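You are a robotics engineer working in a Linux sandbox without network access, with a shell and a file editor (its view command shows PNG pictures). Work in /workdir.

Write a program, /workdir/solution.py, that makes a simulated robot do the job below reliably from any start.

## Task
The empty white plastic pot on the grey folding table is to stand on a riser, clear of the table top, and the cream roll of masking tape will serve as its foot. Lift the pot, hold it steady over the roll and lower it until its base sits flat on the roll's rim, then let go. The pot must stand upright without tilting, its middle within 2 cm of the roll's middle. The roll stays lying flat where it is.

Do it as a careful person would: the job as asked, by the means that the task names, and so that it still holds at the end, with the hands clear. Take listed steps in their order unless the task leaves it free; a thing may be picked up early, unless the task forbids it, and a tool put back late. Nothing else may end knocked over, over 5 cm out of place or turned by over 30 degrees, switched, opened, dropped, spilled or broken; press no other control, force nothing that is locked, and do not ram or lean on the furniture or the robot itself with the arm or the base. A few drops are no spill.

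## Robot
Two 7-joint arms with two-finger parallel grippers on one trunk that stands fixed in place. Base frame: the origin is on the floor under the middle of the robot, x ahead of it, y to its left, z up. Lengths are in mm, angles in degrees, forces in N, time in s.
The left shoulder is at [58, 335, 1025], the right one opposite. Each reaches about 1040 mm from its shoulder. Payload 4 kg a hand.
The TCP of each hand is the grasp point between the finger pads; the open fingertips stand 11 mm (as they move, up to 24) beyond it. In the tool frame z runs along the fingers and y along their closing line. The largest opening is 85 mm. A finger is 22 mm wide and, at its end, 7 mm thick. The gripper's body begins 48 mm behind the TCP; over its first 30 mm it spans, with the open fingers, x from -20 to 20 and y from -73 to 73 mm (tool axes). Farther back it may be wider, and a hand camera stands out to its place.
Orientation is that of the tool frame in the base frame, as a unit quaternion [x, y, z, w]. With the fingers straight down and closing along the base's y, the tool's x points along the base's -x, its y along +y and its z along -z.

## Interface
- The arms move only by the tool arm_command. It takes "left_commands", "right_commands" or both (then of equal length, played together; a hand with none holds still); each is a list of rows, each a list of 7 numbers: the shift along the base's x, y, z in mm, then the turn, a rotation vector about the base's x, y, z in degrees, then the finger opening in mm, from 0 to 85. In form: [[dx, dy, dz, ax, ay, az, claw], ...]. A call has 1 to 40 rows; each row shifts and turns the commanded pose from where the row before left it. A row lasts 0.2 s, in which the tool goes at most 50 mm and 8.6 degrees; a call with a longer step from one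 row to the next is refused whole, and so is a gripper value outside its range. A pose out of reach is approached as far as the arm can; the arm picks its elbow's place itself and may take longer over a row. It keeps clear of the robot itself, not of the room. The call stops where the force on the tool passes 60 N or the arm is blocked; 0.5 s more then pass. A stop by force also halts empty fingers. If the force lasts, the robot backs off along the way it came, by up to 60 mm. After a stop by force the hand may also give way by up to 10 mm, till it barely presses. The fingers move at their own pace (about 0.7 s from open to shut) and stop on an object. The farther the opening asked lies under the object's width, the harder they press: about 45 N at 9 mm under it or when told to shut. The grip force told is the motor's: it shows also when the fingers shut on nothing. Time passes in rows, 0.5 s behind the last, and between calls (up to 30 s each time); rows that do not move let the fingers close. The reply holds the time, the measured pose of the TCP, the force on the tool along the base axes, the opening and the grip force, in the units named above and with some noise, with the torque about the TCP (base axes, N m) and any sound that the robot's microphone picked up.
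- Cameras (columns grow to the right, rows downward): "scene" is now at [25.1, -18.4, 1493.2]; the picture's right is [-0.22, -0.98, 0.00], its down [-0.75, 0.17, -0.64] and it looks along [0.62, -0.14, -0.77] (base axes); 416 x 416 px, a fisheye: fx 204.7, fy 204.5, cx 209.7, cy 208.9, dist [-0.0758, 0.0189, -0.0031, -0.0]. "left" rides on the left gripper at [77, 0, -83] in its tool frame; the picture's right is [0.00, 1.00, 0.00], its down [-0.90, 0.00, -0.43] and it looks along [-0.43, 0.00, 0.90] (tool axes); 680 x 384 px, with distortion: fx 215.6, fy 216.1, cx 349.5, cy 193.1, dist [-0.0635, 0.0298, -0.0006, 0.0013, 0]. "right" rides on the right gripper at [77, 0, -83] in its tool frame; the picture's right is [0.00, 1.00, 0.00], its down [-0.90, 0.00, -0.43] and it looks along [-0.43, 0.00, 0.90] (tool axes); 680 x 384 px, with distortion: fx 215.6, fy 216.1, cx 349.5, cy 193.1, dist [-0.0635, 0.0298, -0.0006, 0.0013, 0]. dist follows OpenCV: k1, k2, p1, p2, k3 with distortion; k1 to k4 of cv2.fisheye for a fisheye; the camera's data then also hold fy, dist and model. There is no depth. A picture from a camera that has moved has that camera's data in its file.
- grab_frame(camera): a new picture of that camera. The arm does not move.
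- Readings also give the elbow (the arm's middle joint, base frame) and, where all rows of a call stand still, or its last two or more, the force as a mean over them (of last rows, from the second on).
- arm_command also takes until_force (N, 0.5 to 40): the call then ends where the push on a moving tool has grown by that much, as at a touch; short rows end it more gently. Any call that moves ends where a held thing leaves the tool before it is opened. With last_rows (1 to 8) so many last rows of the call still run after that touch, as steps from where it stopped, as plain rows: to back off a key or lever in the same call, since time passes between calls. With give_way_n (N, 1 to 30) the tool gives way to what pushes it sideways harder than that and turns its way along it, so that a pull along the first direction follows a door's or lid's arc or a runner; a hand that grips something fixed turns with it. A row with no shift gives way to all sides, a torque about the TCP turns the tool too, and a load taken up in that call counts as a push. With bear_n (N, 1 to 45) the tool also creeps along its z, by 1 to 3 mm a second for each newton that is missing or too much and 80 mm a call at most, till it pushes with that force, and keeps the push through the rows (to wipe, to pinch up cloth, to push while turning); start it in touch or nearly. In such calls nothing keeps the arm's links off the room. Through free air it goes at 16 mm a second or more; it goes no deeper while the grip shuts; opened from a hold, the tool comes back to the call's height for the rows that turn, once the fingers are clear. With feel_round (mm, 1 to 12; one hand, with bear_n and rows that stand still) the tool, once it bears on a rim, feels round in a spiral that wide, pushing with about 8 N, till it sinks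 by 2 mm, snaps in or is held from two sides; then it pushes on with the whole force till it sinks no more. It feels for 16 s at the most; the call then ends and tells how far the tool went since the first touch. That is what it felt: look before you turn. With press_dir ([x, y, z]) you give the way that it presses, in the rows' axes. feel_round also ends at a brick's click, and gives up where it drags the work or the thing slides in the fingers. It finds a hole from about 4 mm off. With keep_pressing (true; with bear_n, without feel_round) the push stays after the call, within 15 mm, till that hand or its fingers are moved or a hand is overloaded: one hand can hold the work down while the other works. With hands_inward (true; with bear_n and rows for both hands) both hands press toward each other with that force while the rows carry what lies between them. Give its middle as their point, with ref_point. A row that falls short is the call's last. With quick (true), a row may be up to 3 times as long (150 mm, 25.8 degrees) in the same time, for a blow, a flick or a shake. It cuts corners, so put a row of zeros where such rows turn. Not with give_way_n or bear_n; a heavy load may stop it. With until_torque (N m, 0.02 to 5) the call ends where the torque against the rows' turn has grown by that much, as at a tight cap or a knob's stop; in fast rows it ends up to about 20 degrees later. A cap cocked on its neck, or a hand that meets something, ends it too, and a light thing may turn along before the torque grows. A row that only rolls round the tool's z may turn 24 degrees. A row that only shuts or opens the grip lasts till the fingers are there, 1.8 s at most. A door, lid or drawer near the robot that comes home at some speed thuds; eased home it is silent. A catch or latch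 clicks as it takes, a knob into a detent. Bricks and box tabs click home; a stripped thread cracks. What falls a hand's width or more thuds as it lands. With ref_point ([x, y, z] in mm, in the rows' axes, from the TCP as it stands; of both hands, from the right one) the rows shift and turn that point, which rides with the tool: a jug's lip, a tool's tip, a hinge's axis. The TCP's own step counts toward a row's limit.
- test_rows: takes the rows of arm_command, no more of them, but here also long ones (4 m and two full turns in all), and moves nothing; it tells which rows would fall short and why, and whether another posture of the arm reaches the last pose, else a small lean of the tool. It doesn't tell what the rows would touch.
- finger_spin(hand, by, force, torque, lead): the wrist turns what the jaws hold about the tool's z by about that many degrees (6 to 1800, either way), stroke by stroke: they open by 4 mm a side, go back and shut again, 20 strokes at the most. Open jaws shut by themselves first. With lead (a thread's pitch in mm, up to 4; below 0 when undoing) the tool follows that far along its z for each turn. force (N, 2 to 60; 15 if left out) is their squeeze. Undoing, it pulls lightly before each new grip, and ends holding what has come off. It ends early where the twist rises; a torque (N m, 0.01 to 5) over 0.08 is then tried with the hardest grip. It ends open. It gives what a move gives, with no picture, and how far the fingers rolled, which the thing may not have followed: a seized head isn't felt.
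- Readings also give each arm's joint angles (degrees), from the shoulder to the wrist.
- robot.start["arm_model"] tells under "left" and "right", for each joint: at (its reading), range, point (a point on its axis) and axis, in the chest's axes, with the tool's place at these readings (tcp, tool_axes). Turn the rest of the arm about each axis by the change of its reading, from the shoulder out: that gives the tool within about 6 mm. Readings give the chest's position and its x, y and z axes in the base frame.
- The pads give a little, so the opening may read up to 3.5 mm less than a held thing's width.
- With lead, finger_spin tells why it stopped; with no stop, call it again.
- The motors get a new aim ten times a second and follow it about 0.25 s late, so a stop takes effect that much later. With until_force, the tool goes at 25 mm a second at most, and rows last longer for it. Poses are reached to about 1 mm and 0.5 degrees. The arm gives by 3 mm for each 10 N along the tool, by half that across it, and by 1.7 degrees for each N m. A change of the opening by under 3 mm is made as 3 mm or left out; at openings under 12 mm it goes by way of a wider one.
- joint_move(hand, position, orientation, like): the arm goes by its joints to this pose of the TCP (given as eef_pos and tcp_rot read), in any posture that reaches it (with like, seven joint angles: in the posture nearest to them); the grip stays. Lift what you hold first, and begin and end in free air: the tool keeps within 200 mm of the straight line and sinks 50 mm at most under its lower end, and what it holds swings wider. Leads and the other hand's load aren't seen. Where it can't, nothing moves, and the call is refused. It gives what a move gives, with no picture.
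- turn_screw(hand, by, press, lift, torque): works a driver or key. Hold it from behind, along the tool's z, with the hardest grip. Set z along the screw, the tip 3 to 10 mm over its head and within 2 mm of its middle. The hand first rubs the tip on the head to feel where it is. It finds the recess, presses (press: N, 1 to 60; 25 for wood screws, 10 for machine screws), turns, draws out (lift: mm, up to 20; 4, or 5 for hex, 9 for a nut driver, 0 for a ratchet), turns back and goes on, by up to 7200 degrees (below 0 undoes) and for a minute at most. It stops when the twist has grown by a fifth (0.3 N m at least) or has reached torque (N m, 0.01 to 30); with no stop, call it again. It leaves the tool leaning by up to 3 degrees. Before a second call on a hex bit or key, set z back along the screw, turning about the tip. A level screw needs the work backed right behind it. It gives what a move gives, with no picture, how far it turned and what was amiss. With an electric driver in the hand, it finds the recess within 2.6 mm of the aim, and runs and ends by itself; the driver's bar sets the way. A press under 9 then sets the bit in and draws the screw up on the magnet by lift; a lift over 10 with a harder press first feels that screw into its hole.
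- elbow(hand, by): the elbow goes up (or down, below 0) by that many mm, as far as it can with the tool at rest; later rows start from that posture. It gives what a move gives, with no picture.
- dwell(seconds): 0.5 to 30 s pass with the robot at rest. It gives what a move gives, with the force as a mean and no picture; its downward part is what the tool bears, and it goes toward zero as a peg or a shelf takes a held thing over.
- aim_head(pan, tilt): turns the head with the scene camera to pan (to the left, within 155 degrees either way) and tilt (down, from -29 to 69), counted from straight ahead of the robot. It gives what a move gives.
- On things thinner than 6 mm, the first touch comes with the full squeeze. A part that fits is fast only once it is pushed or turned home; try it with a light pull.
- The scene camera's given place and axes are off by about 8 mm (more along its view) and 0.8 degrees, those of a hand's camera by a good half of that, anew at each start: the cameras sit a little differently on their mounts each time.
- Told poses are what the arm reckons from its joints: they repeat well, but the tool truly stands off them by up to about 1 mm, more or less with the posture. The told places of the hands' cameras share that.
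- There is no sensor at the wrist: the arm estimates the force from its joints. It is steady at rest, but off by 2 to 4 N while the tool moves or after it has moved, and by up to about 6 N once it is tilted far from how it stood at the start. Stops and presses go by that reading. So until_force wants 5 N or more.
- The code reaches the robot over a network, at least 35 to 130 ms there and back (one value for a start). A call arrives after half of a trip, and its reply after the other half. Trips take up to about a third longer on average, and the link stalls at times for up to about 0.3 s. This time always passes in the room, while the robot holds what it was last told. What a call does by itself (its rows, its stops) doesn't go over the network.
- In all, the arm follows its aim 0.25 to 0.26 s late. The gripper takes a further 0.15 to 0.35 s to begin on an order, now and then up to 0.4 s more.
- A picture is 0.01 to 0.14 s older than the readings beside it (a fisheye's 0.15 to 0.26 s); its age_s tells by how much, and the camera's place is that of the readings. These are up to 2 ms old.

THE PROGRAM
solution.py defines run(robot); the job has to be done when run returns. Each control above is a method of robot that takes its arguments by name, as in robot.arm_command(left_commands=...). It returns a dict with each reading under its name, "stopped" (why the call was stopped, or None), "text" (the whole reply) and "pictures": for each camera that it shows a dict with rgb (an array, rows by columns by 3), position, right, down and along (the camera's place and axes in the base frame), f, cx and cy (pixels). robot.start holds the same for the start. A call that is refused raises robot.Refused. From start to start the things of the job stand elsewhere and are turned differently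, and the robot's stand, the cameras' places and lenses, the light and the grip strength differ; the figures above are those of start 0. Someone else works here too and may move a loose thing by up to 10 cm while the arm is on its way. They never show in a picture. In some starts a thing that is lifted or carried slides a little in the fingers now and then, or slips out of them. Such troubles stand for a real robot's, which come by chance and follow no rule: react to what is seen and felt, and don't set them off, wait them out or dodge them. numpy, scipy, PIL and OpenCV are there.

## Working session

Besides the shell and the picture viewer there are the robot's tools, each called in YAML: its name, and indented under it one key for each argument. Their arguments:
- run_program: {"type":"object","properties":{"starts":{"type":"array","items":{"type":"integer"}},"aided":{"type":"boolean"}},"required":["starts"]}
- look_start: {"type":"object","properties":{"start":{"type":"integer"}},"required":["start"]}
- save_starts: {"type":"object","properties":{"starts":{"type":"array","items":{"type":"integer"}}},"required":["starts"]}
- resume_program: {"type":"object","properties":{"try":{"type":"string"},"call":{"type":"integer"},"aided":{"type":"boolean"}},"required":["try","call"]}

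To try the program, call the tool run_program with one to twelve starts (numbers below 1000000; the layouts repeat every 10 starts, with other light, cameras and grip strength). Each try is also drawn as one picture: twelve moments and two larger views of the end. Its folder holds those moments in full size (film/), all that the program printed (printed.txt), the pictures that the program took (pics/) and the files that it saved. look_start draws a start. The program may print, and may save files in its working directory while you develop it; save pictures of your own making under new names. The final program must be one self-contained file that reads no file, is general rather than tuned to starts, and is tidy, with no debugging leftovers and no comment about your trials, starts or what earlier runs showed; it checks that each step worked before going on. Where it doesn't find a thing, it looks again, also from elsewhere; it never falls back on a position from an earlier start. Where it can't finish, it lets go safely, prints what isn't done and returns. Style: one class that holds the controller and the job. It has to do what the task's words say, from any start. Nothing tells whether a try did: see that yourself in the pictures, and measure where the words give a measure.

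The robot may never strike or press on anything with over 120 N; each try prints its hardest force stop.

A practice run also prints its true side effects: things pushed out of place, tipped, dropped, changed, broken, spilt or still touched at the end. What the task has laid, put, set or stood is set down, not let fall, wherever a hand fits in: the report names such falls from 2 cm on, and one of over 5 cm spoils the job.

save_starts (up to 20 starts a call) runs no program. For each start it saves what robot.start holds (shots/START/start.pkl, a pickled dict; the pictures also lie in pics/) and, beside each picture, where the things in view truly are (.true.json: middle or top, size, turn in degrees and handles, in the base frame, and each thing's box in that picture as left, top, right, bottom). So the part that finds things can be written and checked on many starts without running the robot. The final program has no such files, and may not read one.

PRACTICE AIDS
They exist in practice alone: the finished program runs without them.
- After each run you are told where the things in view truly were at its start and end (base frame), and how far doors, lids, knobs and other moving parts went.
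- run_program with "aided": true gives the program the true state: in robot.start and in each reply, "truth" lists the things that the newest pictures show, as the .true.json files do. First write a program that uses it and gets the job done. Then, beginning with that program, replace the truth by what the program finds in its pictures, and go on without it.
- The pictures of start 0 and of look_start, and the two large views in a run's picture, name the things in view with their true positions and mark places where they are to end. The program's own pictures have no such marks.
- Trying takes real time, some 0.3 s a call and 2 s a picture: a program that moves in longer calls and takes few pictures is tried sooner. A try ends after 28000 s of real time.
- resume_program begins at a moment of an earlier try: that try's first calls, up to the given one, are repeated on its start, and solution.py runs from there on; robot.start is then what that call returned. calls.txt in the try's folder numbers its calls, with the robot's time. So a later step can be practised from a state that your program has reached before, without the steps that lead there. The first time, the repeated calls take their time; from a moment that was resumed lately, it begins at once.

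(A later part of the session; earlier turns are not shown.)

run_program:
  starts: [400,401,402,403,404,405,406,407,408,409,410,411]

```text
start 400: the program ran to its end; ended at 32 s after 24 calls; force stops 0; side effects: none; picture: runs/015_start400/film.png
truly, at the start (base frame, mm): mixing pot middle [693.0, 71.0, 790.0], turned 135.0 degrees; masking tape roll middle [526.0, -23.0, 759.0], turned 83.0 degrees; abrasive disc middle [449.0, -173.0, 766.0], turned 135.0 degrees; organizer latch middle [545.0, -262.0, 794.0], turned to -0.0 degrees (shut 0.0, open 70.0); abrasive disc carton middle [431.0, -198.0, 750.0], turned -135.0 degrees; wire nut middle [583.0, -357.0, 751.0], turned -177.0 degrees; corner bracket middle [640.0, -301.0, 759.0], turned 149.0 degrees; corner bracket middle [682.0, -258.0, 759.0], turned 164.0 degrees; organizer lid middle [716.0, -332.0, 799.0], turned to -0.0 degrees (shut 0.0, open 110.0)
truly, at the end (base frame, mm): mixing pot middle [528.0, -23.0, 838.0], turned 123.0 degrees; masking tape roll middle [526.0, -23.0, 759.0], turned 83.0 degrees; organizer latch middle [545.0, -262.0, 794.0], turned to -0.0 degrees (shut 0.0, open 70.0); wire nut middle [583.0, -357.0, 751.0], turned -177.0 degrees; abrasive disc middle [449.0, -173.0, 766.0], turned 135.0 degrees; abrasive disc carton middle [431.0, -198.0, 750.0], turned -135.0 degrees; organizer lid middle [716.0, -332.0, 799.0], turned to -0.0 degrees (shut 0.0, open 110.0); corner bracket middle [640.0, -301.0, 759.0], turned 149.0 degrees; wire nut middle [654.0, -513.0, 751.0], turned -179.0 degrees; corner bracket middle [682.0, -258.0, 759.0], turned 164.0 degrees; screw organizer middle [716.0, -334.0, 766.0], turned -135.0 degrees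; wire nut middle [696.0, -470.0, 751.0], turned 140.0 degrees; corner bracket middle [753.0, -414.0, 759.0], turned 142.0 degrees
truly, parts that move: organizer latch turns from 0 (shut) to 70 (open) degrees: -0 at the start, -0 to -0 on the way, -0 at the end; organizer lid turns from 0 (shut) to 110 (open) degrees: -0 at the start, -0 to -0 on the way, -0 at the end
Done: the pot stands on the roll, 0.9 mm off its middle.

start 401: the program ran to its end; ended at 32 s after 24 calls; force stops 0; side effects: none; picture: runs/015_start401/film.png
truly, at the start (base frame, mm): mixing pot middle [693.0, 0.0, 790.0], turned 135.0 degrees; masking tape roll middle [583.0, -166.0, 759.0], turned 26.0 degrees; organizer latch middle [545.0, -333.0, 794.0], turned to -0.0 degrees (shut 0.0, open 70.0); abrasive disc middle [449.0, -244.0, 766.0], turned 135.0 degrees; abrasive disc carton middle [431.0, -269.0, 750.0], turned -135.0 degrees; wire nut middle [583.0, -428.0, 751.0], turned -177.0 degrees; corner bracket middle [640.0, -371.0, 759.0], turned 149.0 degrees; corner bracket middle [682.0, -329.0, 759.0], turned 164.0 degrees; organizer lid middle [716.0, -403.0, 799.0], turned to -0.0 degrees (shut 0.0, open 110.0); driver bit middle [739.0, -272.0, 742.0], turned 135.0 degrees; screw organizer middle [716.0, -404.0, 766.0], turned -135.0 degrees; driver bit middle [781.0, -229.0, 742.0], turned 135.0 degrees
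truly, at the end (base frame, mm): mixing pot middle [585.0, -167.0, 838.0], turned 137.0 degrees; masking tape roll middle [583.0, -166.0, 759.0], turned 26.0 degrees; organizer latch middle [545.0, -333.0, 794.0], turned to -0.0 degrees (shut 0.0, open 70.0); abrasive disc middle [449.0, -244.0, 766.0], turned 135.0 degrees; wire nut middle [583.0, -428.0, 751.0], turned -177.0 degrees; abrasive disc carton middle [431.0, -269.0, 750.0], turned -135.0 degrees; corner bracket middle [640.0, -371.0, 759.0], turned 149.0 degrees; organizer lid middle [716.0, -403.0, 799.0], turned to -0.0 degrees (shut 0.0, open 110.0); corner bracket middle [682.0, -329.0, 759.0], turned 164.0 degrees; screw organizer middle [716.0, -404.0, 766.0], turned -135.0 degrees; wire nut middle [654.0, -583.0, 751.0], turned -179.0 degrees; wire nut middle [696.0, -541.0, 751.0], turned 140.0 degrees; driver bit middle [739.0, -272.0, 742.0], turned 135.0 degrees; corner bracket middle [753.0, -484.0, 759.0], turned 142.0 degrees
truly, parts that move: organizer latch turns from 0 (shut) to 70 (open) degrees: -0 at the start, -0 to -0 on the way, -0 at the end; organizer lid turns from 0 (shut) to 110 (open) degrees: -0 at the start, -0 to -0 on the way, -0 at the end
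Done: the pot stands on the roll, 1.3 mm off its middle.

start 402: the program ran to its end; ended at 35 s after 24 calls; force stops 0; side effects: none; picture: runs/015_start402/film.png
truly, at the start (base frame, mm): mixing pot middle [658.0, 106.0, 790.0], turned 135.0 degrees; masking tape roll middle [549.0, -25.0, 759.0], turned 114.0 degrees; organizer latch middle [510.0, -227.0, 794.0], turned to -0.0 degrees (shut 0.0, open 70.0); abrasive disc middle [414.0, -138.0, 766.0], turned 135.0 degrees; abrasive disc carton middle [396.0, -163.0, 750.0], turned -135.0 degrees; wire nut middle [548.0, -322.0, 751.0], turned -177.0 degrees; corner bracket middle [605.0, -265.0, 759.0], turned 149.0 degrees; organizer lid middle [681.0, -297.0, 799.0], turned to -0.0 degrees (shut 0.0, open 110.0); corner bracket middle [647.0, -223.0, 759.0], turned 164.0 degrees
truly, at the end (base frame, mm): mixing pot middle [549.0, -25.0, 838.0], turned 140.0 degrees; masking tape roll middle [549.0, -25.0, 759.0], turned 114.0 degrees; organizer latch middle [510.0, -227.0, 794.0], turned to -0.0 degrees (shut 0.0, open 70.0); wire nut middle [548.0, -322.0, 751.0], turned -177.0 degrees; organizer lid middle [681.0, -297.0, 799.0], turned to -0.0 degrees (shut 0.0, open 110.0); corner bracket middle [605.0, -265.0, 759.0], turned 149.0 degrees; wire nut middle [619.0, -477.0, 751.0], turned -179.0 degrees; abrasive disc middle [414.0, -138.0, 766.0], turned 135.0 degrees; abrasive disc carton middle [396.0, -163.0, 750.0], turned -135.0 degrees; screw organizer middle [680.0, -298.0, 766.0], turned -135.0 degrees; corner bracket middle [647.0, -223.0, 759.0], turned 164.0 degrees; corner bracket middle [718.0, -378.0, 759.0], turned 142.0 degrees; corner bracket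 middle [760.0, -336.0, 759.0], turned -166.0 degrees
truly, parts that move: organizer latch turns from 0 (shut) to 70 (open) degrees: -0 at the start, -0 to -0 on the way, -0 at the end; organizer lid turns from 0 (shut) to 110 (open) degrees: -0 at the start, -0 to -0 on the way, -0 at the end
Done: the pot stands on the roll, 1.7 mm off its middle.

start 403: the program ran to its end; ended at 59 s after 38 calls; force stops 0; side effects: none; picture: runs/015_start403/film.png
truly, at the start (base frame, mm): mixing pot middle [693.0, 71.0, 790.0], turned 135.0 degrees; masking tape roll middle [585.0, -47.0, 759.0], turned -41.0 degrees; abrasive disc middle [449.0, -173.0, 766.0], turned 135.0 degrees; organizer latch middle [545.0, -262.0, 794.0], turned to -0.0 degrees (shut 0.0, open 70.0); abrasive disc carton middle [431.0, -198.0, 750.0], turned -135.0 degrees; wire nut middle [583.0, -357.0, 751.0], turned -177.0 degrees; corner bracket middle [640.0, -301.0, 759.0], turned 149.0 degrees; corner bracket middle [682.0, -258.0, 759.0], turned 164.0 degrees; organizer lid middle [716.0, -332.0, 799.0], turned to -0.0 degrees (shut 0.0, open 110.0)
truly, at the end (base frame, mm): mixing pot middle [586.0, -46.0, 838.0], turned 127.0 degrees; masking tape roll middle [585.0, -47.0, 759.0], turned -41.0 degrees; organizer latch middle [545.0, -262.0, 794.0], turned to -0.0 degrees (shut 0.0, open 70.0); abrasive disc middle [449.0, -173.0, 766.0], turned 135.0 degrees; abrasive disc carton middle [431.0, -198.0, 750.0], turned -135.0 degrees; organizer lid middle [716.0, -332.0, 799.0], turned to -0.0 degrees (shut 0.0, open 110.0); corner bracket middle [640.0, -301.0, 759.0], turned 149.0 degrees; corner bracket middle [682.0, -258.0, 759.0],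 turned 164.0 degrees; screw organizer middle [716.0, -334.0, 766.0], turned -135.0 degrees; corner bracket middle [753.0, -414.0, 759.0], turned 142.0 degrees; driver bit middle [739.0, -201.0, 742.0], turned 135.0 degrees; corner bracket middle [795.0, -371.0, 759.0], turned -166.0 degrees
truly, parts that move: organizer latch turns from 0 (shut) to 70 (open) degrees: -0 at the start, -0 to -0 on the way, -0 at the end; organizer lid turns from 0 (shut) to 110 (open) degrees: -0 at the start, -0 to -0 on the way, -0 at the end
Setback: the pot has slipped out of the fingers.
Done: the pot stands on the roll, 1.4 mm off its middle.

start 404: the program ran to its end; ended at 33 s after 24 calls; force stops 0; side effects: none; picture: runs/015_start404/film.png
truly, at the start (base frame, mm): mixing pot middle [658.0, 35.0, 790.0], turned 135.0 degrees; masking tape roll middle [538.0, -84.0, 759.0], turned 144.0 degrees; organizer latch middle [510.0, -297.0, 794.0], turned to -0.0 degrees (shut 0.0, open 70.0); abrasive disc middle [414.0, -209.0, 766.0], turned 135.0 degrees; abrasive disc carton middle [396.0, -233.0, 750.0], turned -135.0 degrees; corner bracket middle [605.0, -336.0, 759.0], turned 149.0 degrees; corner bracket middle [647.0, -293.0, 759.0], turned 164.0 degrees; wire nut middle [548.0, -392.0, 751.0], turned -177.0 degrees; organizer lid middle [681.0, -368.0, 799.0], turned to -0.0 degrees (shut 0.0, open 110.0); driver bit middle [703.0, -237.0, 742.0], turned 135.0 degrees; screw organizer middle [680.0, -369.0, 766.0], turned -135.0 degrees; driver bit middle [746.0, -194.0, 742.0], turned 135.0 degrees; wire nut middle [661.0, -506.0, 751.0], turned 140.0 degrees
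truly, at the end (base frame, mm): mixing pot middle [538.0, -84.0, 838.0], turned 122.0 degrees; masking tape roll middle [538.0, -84.0, 759.0], turned 144.0 degrees; organizer latch middle [510.0, -297.0, 794.0], turned to -0.0 degrees (shut 0.0, open 70.0); wire nut middle [548.0, -392.0, 751.0], turned -177.0 degrees; organizer lid middle [681.0, -368.0, 799.0], turned to -0.0 degrees (shut 0.0, open 110.0); abrasive disc middle [414.0, -209.0, 766.0], turned 135.0 degrees; corner bracket middle [605.0, -336.0, 759.0], turned 149.0 degrees; abrasive disc carton middle [396.0, -233.0, 750.0], turned -135.0 degrees; corner bracket middle [647.0, -293.0, 759.0], turned 164.0 degrees; screw organizer middle [680.0, -369.0, 766.0], turned -135.0 degrees; wire nut middle [619.0, -548.0, 751.0], turned -179.0 degrees; wire nut middle [661.0, -506.0, 751.0], turned 140.0 degrees; corner bracket middle [718.0, -449.0, 759.0], turned 142.0 degrees; corner bracket middle [760.0, -407.0, 759.0], turned -166.0 degrees; driver bit middle [746.0, -194.0, 742.0], turned 135.0 degrees
truly, parts that move: organizer latch turns from 0 (shut) to 70 (open) degrees: -0 at the start, -0 to -0 on the way, -0 at the end; organizer lid turns from 0 (shut) to 110 (open) degrees: -0 at the start, -0 to -0 on the way, -0 at the end
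Done: the pot stands on the roll, 1.2 mm off its middle.

start 405: the program ran to its end; ended at 33 s after 25 calls; force stops 0; side effects: none; picture: runs/015_start405/film.png
truly, at the start (base frame, mm): mixing pot middle [693.0, 71.0, 790.0], turned 135.0 degrees; masking tape roll middle [546.0, 6.0, 759.0], turned 81.0 degrees; organizer latch middle [545.0, -262.0, 794.0], turned to -0.0 degrees (shut 0.0, open 70.0); abrasive disc middle [449.0, -173.0, 766.0], turned 135.0 degrees; abrasive disc carton middle [431.0, -198.0, 750.0], turned -135.0 degrees; corner bracket middle [640.0, -301.0, 759.0], turned 149.0 degrees; wire nut middle [583.0, -357.0, 751.0], turned -177.0 degrees; organizer lid middle [716.0, -332.0, 799.0], turned to -0.0 degrees (shut 0.0, open 110.0); corner bracket middle [682.0, -258.0, 759.0], turned 164.0 degrees; screw organizer middle [716.0, -334.0, 766.0], turned -135.0 degrees; driver bit middle [781.0, -159.0, 742.0], turned 135.0 degrees; wire nut middle [696.0, -470.0, 751.0], turned 140.0 degrees
truly, at the end (base frame, mm): mixing pot middle [546.0, 6.0, 838.0], turned 123.0 degrees; masking tape roll middle [546.0, 6.0, 759.0], turned 81.0 degrees; organizer latch middle [545.0, -262.0, 794.0], turned to -0.0 degrees (shut 0.0, open 70.0); abrasive disc middle [449.0, -173.0, 766.0], turned 135.0 degrees; abrasive disc carton middle [431.0, -198.0, 750.0], turned -135.0 degrees; organizer lid middle [716.0, -332.0, 799.0], turned to -0.0 degrees (shut 0.0, open 110.0); corner bracket middle [640.0, -301.0, 759.0], turned 149.0 degrees; corner bracket middle [682.0, -258.0, 759.0], turned 164.0 degrees; wire nut middle [654.0, -513.0, 751.0], turned -179.0 degrees; screw organizer middle [716.0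, -334.0, 766.0], turned -135.0 degrees; corner bracket middle [753.0, -414.0, 759.0], turned 142.0 degrees
truly, parts that move: organizer latch turns from 0 (shut) to 70 (open) degrees: -0 at the start, -0 to -0 on the way, -0 at the end; organizer lid turns from 0 (shut) to 110 (open) degrees: -0 at the start, -0 to -0 on the way, -0 at the end
Done: the pot stands on the roll, 1.5 mm off its middle.

start 406: the program ran to its end; ended at 33 s after 24 calls; force stops 0; side effects: none; picture: runs/015_start406/film.png
truly, at the start (base frame, mm): mixing pot middle [728.0, 35.0, 790.0], turned 135.0 degrees; masking tape roll middle [599.0, -103.0, 759.0], turned -81.0 degrees; organizer latch middle [580.0, -297.0, 794.0], turned to -0.0 degrees (shut 0.0, open 70.0); abrasive disc middle [484.0, -209.0, 766.0], turned 135.0 degrees; abrasive disc carton middle [467.0, -233.0, 750.0], turned -135.0 degrees; wire nut middle [619.0, -392.0, 751.0], turned -177.0 degrees; corner bracket middle [675.0, -336.0, 759.0], turned 149.0 degrees; organizer lid middle [751.0, -368.0, 799.0], turned to -0.0 degrees (shut 0.0, open 110.0); corner bracket middle [718.0, -293.0, 759.0], turned 164.0 degrees; screw organizer middle [751.0, -369.0, 766.0], turned -135.0 degrees
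truly, at the end (base frame, mm): mixing pot middle [601.0, -103.0, 838.0], turned 127.0 degrees; masking tape roll middle [599.0, -103.0, 759.0], turned -81.0 degrees; organizer latch middle [580.0, -297.0, 794.0], turned to -0.0 degrees (shut 0.0, open 70.0); abrasive disc middle [484.0, -209.0, 766.0], turned 135.0 degrees; abrasive disc carton middle [467.0, -233.0, 750.0], turned -135.0 degrees; corner bracket middle [675.0, -336.0, 759.0], turned 149.0 degrees; organizer lid middle [751.0, -368.0, 799.0], turned to -0.0 degrees (shut 0.0, open 110.0); corner bracket middle [718.0, -293.0, 759.0], turned 164.0 degrees; screw organizer middle [751.0, -369.0, 766.0], turned -135.0 degrees; corner bracket middle [788.0, -449.0, 759.0], turned 142.0 degrees
truly, parts that move: organizer latch turns from 0 (shut) to 70 (open) degrees: -0 at the start, -0 to -0 on the way, -0 at the end; organizer lid turns from 0 (shut) to 110 (open) degrees: -0 at the start, -0 to -0 on the way, -0 at the end
Done: the pot stands on the roll, 1.9 mm off its middle.

start 407: the program ran to its end; ended at 42 s after 38 calls; force stops 0; side effects: none; picture: runs/015_start407/film.png
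truly, at the start (base frame, mm): mixing pot middle [693.0, 71.0, 790.0], turned 135.0 degrees; masking tape roll middle [528.0, -26.0, 759.0], turned -179.0 degrees; organizer latch middle [545.0, -262.0, 794.0], turned to -0.0 degrees (shut 0.0, open 70.0); abrasive disc middle [449.0, -173.0, 766.0], turned 135.0 degrees; abrasive disc carton middle [431.0, -198.0, 750.0], turned -135.0 degrees; wire nut middle [583.0, -357.0, 751.0], turned -177.0 degrees; corner bracket middle [640.0, -301.0, 759.0], turned 149.0 degrees; organizer lid middle [716.0, -332.0, 799.0], turned to -0.0 degrees (shut 0.0, open 110.0); corner bracket middle [682.0, -258.0, 759.0], turned 164.0 degrees; screw organizer middle [716.0, -334.0, 766.0], turned -135.0 degrees; driver bit middle [781.0, -159.0, 742.0], turned 135.0 degrees; wire nut middle [696.0, -470.0, 751.0], turned 140.0 degrees; wire nut middle [654.0, -513.0, 751.0], turned -179.0 degrees
truly, at the end (base frame, mm): mixing pot middle [528.0, -26.0, 838.0], turned 142.0 degrees; masking tape roll middle [528.0, -26.0, 759.0], turned -179.0 degrees; organizer latch middle [545.0, -262.0, 794.0], turned to -0.0 degrees (shut 0.0, open 70.0); wire nut middle [583.0, -357.0, 751.0], turned -177.0 degrees; abrasive disc middle [449.0, -173.0, 766.0], turned 135.0 degrees; abrasive disc carton middle [431.0, -198.0, 750.0], turned -135.0 degrees; organizer lid middle [716.0, -332.0, 799.0], turned to -0.0 degrees (shut 0.0, open 110.0); corner bracket middle [640.0, -301.0, 759.0], turned 149.0 degrees; wire nut middle [654.0, -513.0, 751.0], turned -179.0 degrees; corner bracket middle [682.0, -258.0, 759.0], turned 164.0 degrees; screw organizer middle [716.0, -334.0, 766.0], turned -135.0 degrees; wire nut middle [696.0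, -470.0, 751.0], turned 140.0 degrees; corner bracket middle [753.0, -414.0, 759.0], turned 142.0 degrees
truly, parts that move: organizer latch turns from 0 (shut) to 70 (open) degrees: -0 at the start, -0 to -0 on the way, -0 at the end; organizer lid turns from 0 (shut) to 110 (open) degrees: -0 at the start, -0 to -0 on the way, -0 at the end
Done: the pot stands on the roll, 2.3 mm off its middle.

start 408: the program ran to its end; ended at 35 s after 24 calls; force stops 0; side effects: none; picture: runs/015_start408/film.png
truly, at the start (base frame, mm): mixing pot middle [728.0, 106.0, 790.0], turned 135.0 degrees; masking tape roll middle [598.0, -8.0, 759.0], turned -61.0 degrees; abrasive disc middle [484.0, -138.0, 766.0], turned 135.0 degrees; organizer latch middle [580.0, -227.0, 794.0], turned to -0.0 degrees (shut 0.0, open 70.0); abrasive disc carton middle [467.0, -163.0, 750.0], turned -135.0 degrees; wire nut middle [619.0, -322.0, 751.0], turned -177.0 degrees; corner bracket middle [675.0, -265.0, 759.0], turned 149.0 degrees
truly, at the end (base frame, mm): mixing pot middle [599.0, -7.0, 838.0], turned 138.0 degrees; masking tape roll middle [598.0, -8.0, 759.0], turned -61.0 degrees; organizer latch middle [580.0, -227.0, 794.0], turned to -0.0 degrees (shut 0.0, open 70.0); wire nut middle [619.0, -322.0, 751.0], turned -177.0 degrees; abrasive disc carton middle [467.0, -163.0, 750.0], turned -135.0 degrees; abrasive disc middle [484.0, -138.0, 766.0], turned 135.0 degrees; corner bracket middle [675.0, -265.0, 759.0], turned 149.0 degrees; organizer lid middle [751.0, -297.0, 799.0], turned to -0.0 degrees (shut 0.0, open 110.0); wire nut middle [689.0, -477.0, 751.0], turned -179.0 degrees; wire nut middle [732.0, -435.0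, 751.0], turned 140.0 degrees; screw organizer middle [751.0, -298.0, 766.0], turned -135.0 degrees; corner bracket middle [718.0, -223.0, 759.0], turned 164.0 degrees; corner bracket middle [788.0, -378.0, 759.0], turned 142.0 degrees
truly, parts that move: organizer latch turns from 0 (shut) to 70 (open) degrees: -0 at the start, -0 to -0 on the way, -0 at the end; organizer lid turns from 0 (shut) to 110 (open) degrees: -0 at the start, -0 to -0 on the way, -0 at the end
Done: the pot stands on the roll, 0.9 mm off its middle.

start 409: the program ran to its end; ended at 34 s after 24 calls; force stops 0; side effects: none; picture: runs/015_start409/film.png
truly, at the start (base frame, mm): mixing pot middle [728.0, 35.0, 790.0], turned 135.0 degrees; masking tape roll middle [619.0, -101.0, 759.0], turned 47.0 degrees; abrasive disc middle [484.0, -209.0, 766.0], turned 135.0 degrees; abrasive disc carton middle [467.0, -233.0, 750.0], turned -135.0 degrees; organizer latch middle [580.0, -297.0, 794.0], turned to -0.0 degrees (shut 0.0, open 70.0)
truly, at the end (base frame, mm): mixing pot middle [620.0, -101.0, 838.0], turned 128.0 degrees; masking tape roll middle [619.0, -101.0, 759.0], turned 47.0 degrees; organizer latch middle [580.0, -297.0, 794.0], turned to -0.0 degrees (shut 0.0, open 70.0); abrasive disc middle [484.0, -209.0, 766.0], turned 135.0 degrees; abrasive disc carton middle [467.0, -233.0, 750.0], turned -135.0 degrees; corner bracket middle [675.0, -336.0, 759.0], turned 149.0 degrees; organizer lid middle [751.0, -368.0, 799.0], turned to -0.0 degrees (shut 0.0, open 110.0); corner bracket middle [718.0, -293.0, 759.0], turned 164.0 degrees; screw organizer middle [751.0, -369.0, 766.0], turned -135.0 degrees; corner bracket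 middle [788.0, -449.0, 759.0], turned 142.0 degrees
truly, parts that move: organizer latch turns from 0 (shut) to 70 (open) degrees: -0 at the start, -0 to -0 on the way, -0 at the end; organizer lid turns from 0 (shut) to 110 (open) degrees: -0 at the start, -0 to -0 on the way, -0 at the end
Done: the pot stands on the roll, 1.5 mm off its middle.

start 410: the program ran to its end; ended at 34 s after 24 calls; force stops 0; side effects: none; picture: runs/015_start410/film.png
truly, at the start (base frame, mm): mixing pot middle [693.0, 71.0, 790.0], turned 135.0 degrees; masking tape roll middle [526.0, -23.0, 759.0], turned 83.0 degrees; organizer latch middle [545.0, -262.0, 794.0], turned to -0.0 degrees (shut 0.0, open 70.0); abrasive disc middle [449.0, -173.0, 766.0], turned 135.0 degrees; abrasive disc carton middle [431.0, -198.0, 750.0], turned -135.0 degrees; corner bracket middle [640.0, -301.0, 759.0], turned 149.0 degrees; corner bracket middle [682.0, -258.0, 759.0], turned 164.0 degrees; wire nut middle [583.0, -357.0, 751.0], turned -177.0 degrees; organizer lid middle [716.0, -332.0, 799.0], turned to -0.0 degrees (shut 0.0, open 110.0); screw organizer middle [716.0, -334.0, 766.0], turned -135.0 degrees; driver bit middle [781.0, -159.0, 742.0], turned 135.0 degrees; corner bracket middle [753.0, -414.0, 759.0], turned 142.0 degrees; wire nut middle [696.0, -470.0, 751.0], turned 140.0 degrees
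truly, at the end (base frame, mm): mixing pot middle [528.0, -23.0, 838.0], turned 133.0 degrees; masking tape roll middle [526.0, -23.0, 759.0], turned 83.0 degrees; organizer latch middle [545.0, -262.0, 794.0], turned to -0.0 degrees (shut 0.0, open 70.0); wire nut middle [583.0, -357.0, 751.0], turned -177.0 degrees; abrasive disc middle [449.0, -173.0, 766.0], turned 135.0 degrees; abrasive disc carton middle [431.0, -198.0, 750.0], turned -135.0 degrees; organizer lid middle [716.0, -332.0, 799.0], turned to -0.0 degrees (shut 0.0, open 110.0); corner bracket middle [640.0, -301.0, 759.0], turned 149.0 degrees; wire nut middle [654.0, -513.0, 751.0], turned -179.0 degrees; corner bracket middle [682.0, -258.0, 759.0], turned 164.0 degrees; screw organizer middle [716.0, -334.0, 766.0], turned -135.0 degrees; wire nut middle [696.0, -470.0, 751.0], turned 140.0 degrees; corner bracket middle [753.0, -414.0, 759.0], turned 142.0 degrees; corner bracket middle [795.0, -371.0, 759.0], turned -166.0 degrees
truly, parts that move: organizer latch turns from 0 (shut) to 70 (open) degrees: -0 at the start, -0 to -0 on the way, -0 at the end; organizer lid turns from 0 (shut) to 110 (open) degrees: -0 at the start, -0 to -0 on the way, -0 at the end
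Done: the pot stands on the roll, 0.1 mm off its middle.

start 411: the program ran to its end; ended at 37 s after 30 calls; force stops 0; side effects: none; picture: runs/015_start411/film.png
truly, at the start (base frame, mm): mixing pot middle [693.0, 0.0, 790.0], turned 135.0 degrees; masking tape roll middle [583.0, -166.0, 759.0], turned 26.0 degrees; organizer latch middle [545.0, -333.0, 794.0], turned to -0.0 degrees (shut 0.0, open 70.0); abrasive disc middle [449.0, -244.0, 766.0], turned 135.0 degrees; abrasive disc carton middle [431.0, -269.0, 750.0], turned -135.0 degrees; corner bracket middle [640.0, -371.0, 759.0], turned 149.0 degrees; wire nut middle [583.0, -428.0, 751.0], turned -177.0 degrees; corner bracket middle [682.0, -329.0, 759.0], turned 164.0 degrees; organizer lid middle [716.0, -403.0, 799.0], turned to -0.0 degrees (shut 0.0, open 110.0); driver bit middle [739.0, -272.0, 742.0], turned 135.0 degrees; screw organizer middle [716.0, -404.0, 766.0], turned -135.0 degrees; driver bit middle [781.0, -229.0, 742.0], turned 135.0 degrees
truly, at the end (base frame, mm): mixing pot middle [584.0, -165.0, 838.0], turned 143.0 degrees; masking tape roll middle [583.0, -166.0, 759.0], turned 26.0 degrees; organizer latch middle [545.0, -333.0, 794.0], turned to -0.0 degrees (shut 0.0, open 70.0); abrasive disc middle [449.0, -244.0, 766.0], turned 135.0 degrees; wire nut middle [583.0, -428.0, 751.0], turned -177.0 degrees; abrasive disc carton middle [431.0, -269.0, 750.0], turned -135.0 degrees; corner bracket middle [640.0, -371.0, 759.0], turned 149.0 degrees; organizer lid middle [716.0, -403.0, 799.0], turned to -0.0 degrees (shut 0.0, open 110.0); corner bracket middle [682.0, -329.0, 759.0], turned 164.0 degrees; screw organizer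 middle [716.0, -404.0, 766.0], turned -135.0 degrees; wire nut middle [654.0, -583.0, 751.0], turned -179.0 degrees; wire nut middle [696.0, -541.0, 751.0], turned 140.0 degrees; driver bit middle [739.0, -272.0, 742.0], turned 135.0 degrees; corner bracket middle [753.0, -484.0, 759.0], turned 142.0 degrees
truly, parts that move: organizer latch turns from 0 (shut) to 70 (open) degrees: -0 at the start, -0 to -0 on the way, -0 at the end; organizer lid turns from 0 (shut) to 110 (open) degrees: -0 at the start, -0 to -0 on the way, -0 at the end
Done: the pot stands on the roll, 1.2 mm off its middle.
```

```bash
cd /workdir && cmp main.py solution.py && echo same && ls runs | tail -20 && cat runs/015_start403/printed.txt && cat runs/015_start403/calls.txt | head -80
```

```text
same
011_start229
012_start231
012_start236
012_start238
012_start239
013_start236
013_start238
013_start249
015_start400
015_start401
015_start402
015_start403
015_start404
015_start405
015_start406
015_start407
015_start408
015_start409
015_start410
015_start411
Setback: the pot has slipped out of the fingers.
Done: the pot stands on the roll, 1.4 mm off its middle.
1 0.1 s grab_frame
2 0.1 s grab_frame
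3 0.2 s grab_frame
4 3.2 s aim_head
5 6.7 s arm_command
6 6.8 s test_rows
7 10.3 s arm_command
8 10.3 s grab_frame
9 11.6 s arm_command
10 11.7 s grab_frame
11 15.2 s arm_command
12 17.4 s arm_command
13 19.1 s arm_command
14 20.4 s arm_command
15 22.6 s arm_command
16 22.6 s grab_frame
17 22.7 s grab_frame
18 22.8 s grab_frame
19 32.6 s aim_head
20 32.9 s test_rows
21 34.6 s arm_command
22 34.6 s grab_frame
23 35.9 s arm_command
24 36.0 s grab_frame
25 39.4 s arm_command
26 41.3 s arm_command
27 43.0 s arm_command
28 43.0 s grab_frame
29 43.4 s test_rows
30 46.1 s arm_command
31 46.1 s grab_frame
32 49.4 s arm_command
33 49.5 s grab_frame
34 51.2 s arm_command
35 53.3 s arm_command
36 54.3 s arm_command
37 54.3 s grab_frame
38 58.7 s arm_command
```

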